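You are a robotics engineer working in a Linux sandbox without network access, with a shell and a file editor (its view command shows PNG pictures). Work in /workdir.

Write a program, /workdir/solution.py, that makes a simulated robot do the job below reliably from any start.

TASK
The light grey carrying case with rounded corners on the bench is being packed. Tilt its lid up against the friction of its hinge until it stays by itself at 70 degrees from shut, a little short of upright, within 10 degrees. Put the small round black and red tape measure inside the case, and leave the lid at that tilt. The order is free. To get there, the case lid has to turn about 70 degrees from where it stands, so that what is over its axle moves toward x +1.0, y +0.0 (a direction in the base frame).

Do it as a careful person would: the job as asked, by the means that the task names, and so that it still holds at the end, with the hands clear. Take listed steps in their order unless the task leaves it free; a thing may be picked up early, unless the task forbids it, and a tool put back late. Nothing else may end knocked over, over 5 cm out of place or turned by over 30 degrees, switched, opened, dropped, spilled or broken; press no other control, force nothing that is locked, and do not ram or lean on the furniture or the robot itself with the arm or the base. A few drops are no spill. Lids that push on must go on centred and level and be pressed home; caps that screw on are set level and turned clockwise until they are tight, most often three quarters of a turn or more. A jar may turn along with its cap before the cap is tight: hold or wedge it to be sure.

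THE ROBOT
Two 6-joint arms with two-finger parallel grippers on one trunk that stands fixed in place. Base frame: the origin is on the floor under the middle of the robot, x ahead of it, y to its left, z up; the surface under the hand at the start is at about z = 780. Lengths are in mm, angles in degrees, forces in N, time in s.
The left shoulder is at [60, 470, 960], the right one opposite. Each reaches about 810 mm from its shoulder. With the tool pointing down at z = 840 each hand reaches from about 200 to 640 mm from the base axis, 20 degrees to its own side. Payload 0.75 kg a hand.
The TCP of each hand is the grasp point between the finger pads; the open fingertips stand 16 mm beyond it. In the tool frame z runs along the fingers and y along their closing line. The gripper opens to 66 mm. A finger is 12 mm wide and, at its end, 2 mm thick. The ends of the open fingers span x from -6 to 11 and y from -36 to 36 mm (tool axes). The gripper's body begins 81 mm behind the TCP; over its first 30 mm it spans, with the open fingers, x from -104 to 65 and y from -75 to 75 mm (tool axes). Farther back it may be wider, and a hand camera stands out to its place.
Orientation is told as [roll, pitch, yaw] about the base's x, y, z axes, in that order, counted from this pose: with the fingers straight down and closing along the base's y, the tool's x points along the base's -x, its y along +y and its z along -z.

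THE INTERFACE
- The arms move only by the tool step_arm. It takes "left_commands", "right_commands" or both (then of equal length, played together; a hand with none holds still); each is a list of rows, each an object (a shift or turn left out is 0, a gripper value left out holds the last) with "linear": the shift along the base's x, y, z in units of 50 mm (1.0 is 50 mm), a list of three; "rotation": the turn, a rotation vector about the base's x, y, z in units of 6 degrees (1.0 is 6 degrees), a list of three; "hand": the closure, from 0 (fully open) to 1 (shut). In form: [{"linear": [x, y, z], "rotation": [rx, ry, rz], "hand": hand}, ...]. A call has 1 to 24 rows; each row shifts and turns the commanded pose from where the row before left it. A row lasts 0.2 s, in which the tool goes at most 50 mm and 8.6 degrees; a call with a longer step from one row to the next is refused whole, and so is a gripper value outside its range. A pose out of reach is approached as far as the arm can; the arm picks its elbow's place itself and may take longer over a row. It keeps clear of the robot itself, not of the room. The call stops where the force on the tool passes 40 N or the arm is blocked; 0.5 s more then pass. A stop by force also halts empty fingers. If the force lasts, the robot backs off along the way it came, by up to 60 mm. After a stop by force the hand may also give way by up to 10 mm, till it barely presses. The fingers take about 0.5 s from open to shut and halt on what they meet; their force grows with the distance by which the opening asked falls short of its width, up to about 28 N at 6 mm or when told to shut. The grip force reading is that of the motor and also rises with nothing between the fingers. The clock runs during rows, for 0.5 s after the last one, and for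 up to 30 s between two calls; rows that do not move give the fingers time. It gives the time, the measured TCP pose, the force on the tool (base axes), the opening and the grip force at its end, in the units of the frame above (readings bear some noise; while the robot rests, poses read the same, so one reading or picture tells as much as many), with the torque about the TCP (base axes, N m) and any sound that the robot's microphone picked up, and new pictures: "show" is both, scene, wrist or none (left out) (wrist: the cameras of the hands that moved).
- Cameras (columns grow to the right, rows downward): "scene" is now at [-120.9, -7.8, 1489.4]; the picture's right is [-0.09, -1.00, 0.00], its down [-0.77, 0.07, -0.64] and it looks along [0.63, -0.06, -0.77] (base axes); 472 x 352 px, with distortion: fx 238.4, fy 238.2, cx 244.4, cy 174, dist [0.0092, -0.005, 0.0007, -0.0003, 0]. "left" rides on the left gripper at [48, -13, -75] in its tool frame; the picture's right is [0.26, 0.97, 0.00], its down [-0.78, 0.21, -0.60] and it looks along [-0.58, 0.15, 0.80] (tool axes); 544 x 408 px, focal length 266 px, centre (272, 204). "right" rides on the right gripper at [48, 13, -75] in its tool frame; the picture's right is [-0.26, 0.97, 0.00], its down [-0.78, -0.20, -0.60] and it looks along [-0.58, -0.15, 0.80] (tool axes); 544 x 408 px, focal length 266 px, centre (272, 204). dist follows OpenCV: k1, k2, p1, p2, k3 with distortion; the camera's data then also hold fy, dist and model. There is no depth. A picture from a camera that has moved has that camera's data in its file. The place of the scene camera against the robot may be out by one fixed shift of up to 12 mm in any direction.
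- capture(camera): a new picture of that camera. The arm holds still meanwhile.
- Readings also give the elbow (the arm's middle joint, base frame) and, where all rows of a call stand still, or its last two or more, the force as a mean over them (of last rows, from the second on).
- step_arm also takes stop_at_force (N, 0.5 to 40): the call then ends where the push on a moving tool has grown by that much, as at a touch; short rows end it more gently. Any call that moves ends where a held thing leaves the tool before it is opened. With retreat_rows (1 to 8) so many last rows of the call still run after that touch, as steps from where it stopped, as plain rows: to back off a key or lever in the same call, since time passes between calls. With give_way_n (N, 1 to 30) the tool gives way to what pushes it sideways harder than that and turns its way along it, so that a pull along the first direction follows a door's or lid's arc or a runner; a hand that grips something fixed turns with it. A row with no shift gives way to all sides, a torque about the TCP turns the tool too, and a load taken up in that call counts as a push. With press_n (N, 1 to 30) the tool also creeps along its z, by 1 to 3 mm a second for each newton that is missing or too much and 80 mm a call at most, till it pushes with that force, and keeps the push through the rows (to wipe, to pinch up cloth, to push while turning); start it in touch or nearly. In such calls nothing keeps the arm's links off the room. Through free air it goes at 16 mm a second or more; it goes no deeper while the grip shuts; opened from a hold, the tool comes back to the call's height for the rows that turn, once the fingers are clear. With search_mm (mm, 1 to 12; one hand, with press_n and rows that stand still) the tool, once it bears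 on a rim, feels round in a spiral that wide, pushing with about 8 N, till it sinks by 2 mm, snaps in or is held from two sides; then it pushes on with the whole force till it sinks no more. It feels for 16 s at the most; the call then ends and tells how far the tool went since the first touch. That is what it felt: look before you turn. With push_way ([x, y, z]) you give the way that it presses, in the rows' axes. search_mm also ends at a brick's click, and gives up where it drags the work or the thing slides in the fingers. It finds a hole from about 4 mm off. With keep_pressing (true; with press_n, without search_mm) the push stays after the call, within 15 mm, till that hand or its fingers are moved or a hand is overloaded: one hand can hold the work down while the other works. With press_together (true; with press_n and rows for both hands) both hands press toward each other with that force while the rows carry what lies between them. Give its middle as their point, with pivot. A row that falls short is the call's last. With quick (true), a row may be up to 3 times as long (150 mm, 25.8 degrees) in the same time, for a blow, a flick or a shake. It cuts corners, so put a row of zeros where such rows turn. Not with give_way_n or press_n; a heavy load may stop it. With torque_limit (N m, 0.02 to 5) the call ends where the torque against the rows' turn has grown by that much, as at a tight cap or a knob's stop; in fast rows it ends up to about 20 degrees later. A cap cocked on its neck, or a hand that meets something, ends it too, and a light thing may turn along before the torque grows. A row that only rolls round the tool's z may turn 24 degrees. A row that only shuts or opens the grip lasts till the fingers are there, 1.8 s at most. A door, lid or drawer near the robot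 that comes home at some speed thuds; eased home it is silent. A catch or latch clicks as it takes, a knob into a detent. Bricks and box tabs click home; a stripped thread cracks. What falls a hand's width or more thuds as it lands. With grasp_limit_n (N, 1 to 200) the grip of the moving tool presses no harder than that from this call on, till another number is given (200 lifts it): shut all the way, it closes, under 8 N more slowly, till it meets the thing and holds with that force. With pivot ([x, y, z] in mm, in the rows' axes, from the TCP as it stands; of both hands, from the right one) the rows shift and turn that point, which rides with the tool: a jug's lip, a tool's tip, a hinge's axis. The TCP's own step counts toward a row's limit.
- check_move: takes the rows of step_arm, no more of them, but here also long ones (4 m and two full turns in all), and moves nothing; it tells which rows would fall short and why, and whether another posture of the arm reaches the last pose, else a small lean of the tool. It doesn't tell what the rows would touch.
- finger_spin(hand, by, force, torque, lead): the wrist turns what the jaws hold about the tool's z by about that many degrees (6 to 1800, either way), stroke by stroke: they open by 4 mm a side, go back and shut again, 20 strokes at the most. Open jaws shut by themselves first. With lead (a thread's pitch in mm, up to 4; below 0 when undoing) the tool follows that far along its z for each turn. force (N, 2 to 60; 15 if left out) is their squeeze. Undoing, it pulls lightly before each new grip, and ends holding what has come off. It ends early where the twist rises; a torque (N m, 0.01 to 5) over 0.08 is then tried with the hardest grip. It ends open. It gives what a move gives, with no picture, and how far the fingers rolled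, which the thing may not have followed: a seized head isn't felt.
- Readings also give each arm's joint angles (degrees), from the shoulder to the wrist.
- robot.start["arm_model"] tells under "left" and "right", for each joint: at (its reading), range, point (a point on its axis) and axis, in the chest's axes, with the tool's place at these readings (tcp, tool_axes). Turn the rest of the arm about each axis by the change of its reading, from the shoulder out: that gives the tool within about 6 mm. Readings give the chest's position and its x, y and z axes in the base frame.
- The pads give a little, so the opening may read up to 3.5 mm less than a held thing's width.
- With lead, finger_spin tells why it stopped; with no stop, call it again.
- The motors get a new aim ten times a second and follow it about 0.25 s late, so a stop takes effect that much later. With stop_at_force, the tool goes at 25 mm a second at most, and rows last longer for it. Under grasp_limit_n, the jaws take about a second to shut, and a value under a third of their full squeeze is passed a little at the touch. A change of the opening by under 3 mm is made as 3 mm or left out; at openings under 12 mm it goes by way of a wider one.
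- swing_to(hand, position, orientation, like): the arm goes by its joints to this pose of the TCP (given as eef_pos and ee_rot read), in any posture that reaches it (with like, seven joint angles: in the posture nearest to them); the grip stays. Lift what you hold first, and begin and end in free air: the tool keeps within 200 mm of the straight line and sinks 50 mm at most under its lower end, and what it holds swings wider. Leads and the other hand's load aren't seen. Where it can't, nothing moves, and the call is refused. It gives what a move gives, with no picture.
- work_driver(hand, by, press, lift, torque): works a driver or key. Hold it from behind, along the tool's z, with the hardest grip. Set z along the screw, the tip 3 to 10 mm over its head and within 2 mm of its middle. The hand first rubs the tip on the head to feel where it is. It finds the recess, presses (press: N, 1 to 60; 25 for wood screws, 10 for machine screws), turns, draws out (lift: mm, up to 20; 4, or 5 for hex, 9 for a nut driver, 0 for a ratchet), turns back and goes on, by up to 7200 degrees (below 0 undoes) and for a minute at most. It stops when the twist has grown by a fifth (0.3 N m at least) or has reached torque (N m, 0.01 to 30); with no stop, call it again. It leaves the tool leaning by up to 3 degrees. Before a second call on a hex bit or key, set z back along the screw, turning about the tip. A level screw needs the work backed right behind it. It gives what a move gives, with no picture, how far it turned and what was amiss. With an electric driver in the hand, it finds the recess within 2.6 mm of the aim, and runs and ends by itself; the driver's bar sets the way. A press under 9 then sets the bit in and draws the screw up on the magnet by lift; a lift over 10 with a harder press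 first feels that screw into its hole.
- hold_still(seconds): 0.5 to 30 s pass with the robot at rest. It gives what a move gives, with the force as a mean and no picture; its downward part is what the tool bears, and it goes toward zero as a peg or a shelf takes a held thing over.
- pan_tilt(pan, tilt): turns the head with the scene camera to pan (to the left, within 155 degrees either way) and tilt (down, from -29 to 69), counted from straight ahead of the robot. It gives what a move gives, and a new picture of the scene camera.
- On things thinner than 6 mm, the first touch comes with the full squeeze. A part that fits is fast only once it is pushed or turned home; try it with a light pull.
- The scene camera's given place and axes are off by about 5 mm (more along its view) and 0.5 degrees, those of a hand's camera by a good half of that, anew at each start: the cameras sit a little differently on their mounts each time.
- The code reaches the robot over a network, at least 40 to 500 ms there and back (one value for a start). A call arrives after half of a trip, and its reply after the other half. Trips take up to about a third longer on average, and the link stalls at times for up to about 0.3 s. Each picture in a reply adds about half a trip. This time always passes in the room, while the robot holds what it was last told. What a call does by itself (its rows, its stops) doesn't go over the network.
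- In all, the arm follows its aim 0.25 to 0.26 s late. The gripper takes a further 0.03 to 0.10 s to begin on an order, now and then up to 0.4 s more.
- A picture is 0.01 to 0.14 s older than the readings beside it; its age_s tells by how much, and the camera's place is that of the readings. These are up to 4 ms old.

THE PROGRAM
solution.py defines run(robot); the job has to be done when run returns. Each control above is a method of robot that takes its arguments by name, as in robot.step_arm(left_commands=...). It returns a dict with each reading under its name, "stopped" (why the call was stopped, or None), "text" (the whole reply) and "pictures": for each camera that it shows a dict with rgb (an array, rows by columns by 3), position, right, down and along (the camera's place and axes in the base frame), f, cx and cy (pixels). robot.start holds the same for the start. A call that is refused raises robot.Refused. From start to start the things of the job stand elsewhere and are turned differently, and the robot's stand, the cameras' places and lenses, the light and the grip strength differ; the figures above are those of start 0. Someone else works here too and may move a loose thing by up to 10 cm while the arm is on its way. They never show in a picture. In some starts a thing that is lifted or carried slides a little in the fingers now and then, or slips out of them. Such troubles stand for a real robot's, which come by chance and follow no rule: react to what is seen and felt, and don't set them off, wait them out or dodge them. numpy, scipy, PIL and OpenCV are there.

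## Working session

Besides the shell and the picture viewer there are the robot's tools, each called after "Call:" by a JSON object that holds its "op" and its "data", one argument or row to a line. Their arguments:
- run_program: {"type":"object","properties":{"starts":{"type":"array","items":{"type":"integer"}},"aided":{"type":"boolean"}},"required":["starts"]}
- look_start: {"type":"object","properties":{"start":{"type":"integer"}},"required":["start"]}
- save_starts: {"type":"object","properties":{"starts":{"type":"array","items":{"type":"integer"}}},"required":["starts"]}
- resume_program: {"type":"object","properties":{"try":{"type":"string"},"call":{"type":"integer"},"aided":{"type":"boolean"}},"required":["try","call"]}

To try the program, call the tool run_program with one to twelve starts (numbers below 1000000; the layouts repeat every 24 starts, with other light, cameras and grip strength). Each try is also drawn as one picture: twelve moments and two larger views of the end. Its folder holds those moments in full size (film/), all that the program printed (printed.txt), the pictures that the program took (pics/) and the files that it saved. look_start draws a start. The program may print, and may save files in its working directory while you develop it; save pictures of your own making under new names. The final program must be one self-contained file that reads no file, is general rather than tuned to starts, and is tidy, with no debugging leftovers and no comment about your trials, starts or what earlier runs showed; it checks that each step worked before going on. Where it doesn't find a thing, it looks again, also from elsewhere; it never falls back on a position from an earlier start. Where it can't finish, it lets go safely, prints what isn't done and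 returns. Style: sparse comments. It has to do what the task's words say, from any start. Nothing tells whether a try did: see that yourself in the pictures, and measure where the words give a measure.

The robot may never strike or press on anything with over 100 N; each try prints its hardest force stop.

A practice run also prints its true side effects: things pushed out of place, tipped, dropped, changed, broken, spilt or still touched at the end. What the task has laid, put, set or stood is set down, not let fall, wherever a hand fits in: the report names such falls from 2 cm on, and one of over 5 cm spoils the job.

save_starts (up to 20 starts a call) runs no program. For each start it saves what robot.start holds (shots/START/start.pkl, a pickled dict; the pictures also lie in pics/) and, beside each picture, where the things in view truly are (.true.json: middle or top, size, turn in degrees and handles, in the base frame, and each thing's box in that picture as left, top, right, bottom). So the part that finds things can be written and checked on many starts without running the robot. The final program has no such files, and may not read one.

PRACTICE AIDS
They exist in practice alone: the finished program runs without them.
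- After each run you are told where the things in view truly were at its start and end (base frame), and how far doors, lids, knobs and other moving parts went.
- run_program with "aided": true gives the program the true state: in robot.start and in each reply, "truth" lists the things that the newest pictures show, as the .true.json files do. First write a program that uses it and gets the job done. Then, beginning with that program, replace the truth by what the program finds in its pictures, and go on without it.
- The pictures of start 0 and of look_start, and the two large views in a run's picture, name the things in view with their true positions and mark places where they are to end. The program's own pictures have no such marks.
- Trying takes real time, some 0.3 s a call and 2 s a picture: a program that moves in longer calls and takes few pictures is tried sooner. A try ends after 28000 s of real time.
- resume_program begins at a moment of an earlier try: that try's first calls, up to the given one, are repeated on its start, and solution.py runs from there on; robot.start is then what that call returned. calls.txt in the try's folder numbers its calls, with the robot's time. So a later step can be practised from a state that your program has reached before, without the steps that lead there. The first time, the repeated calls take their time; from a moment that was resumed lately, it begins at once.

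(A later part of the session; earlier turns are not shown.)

View /workdir/dev/m0.png

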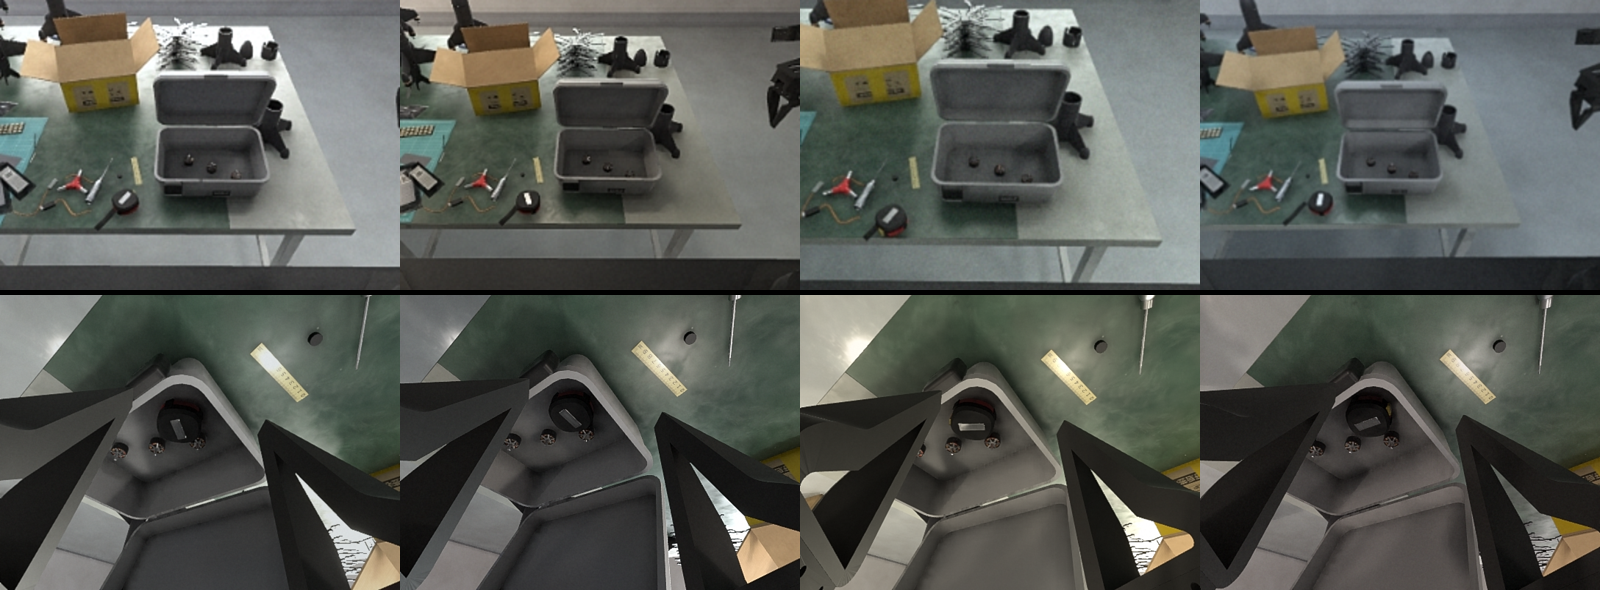

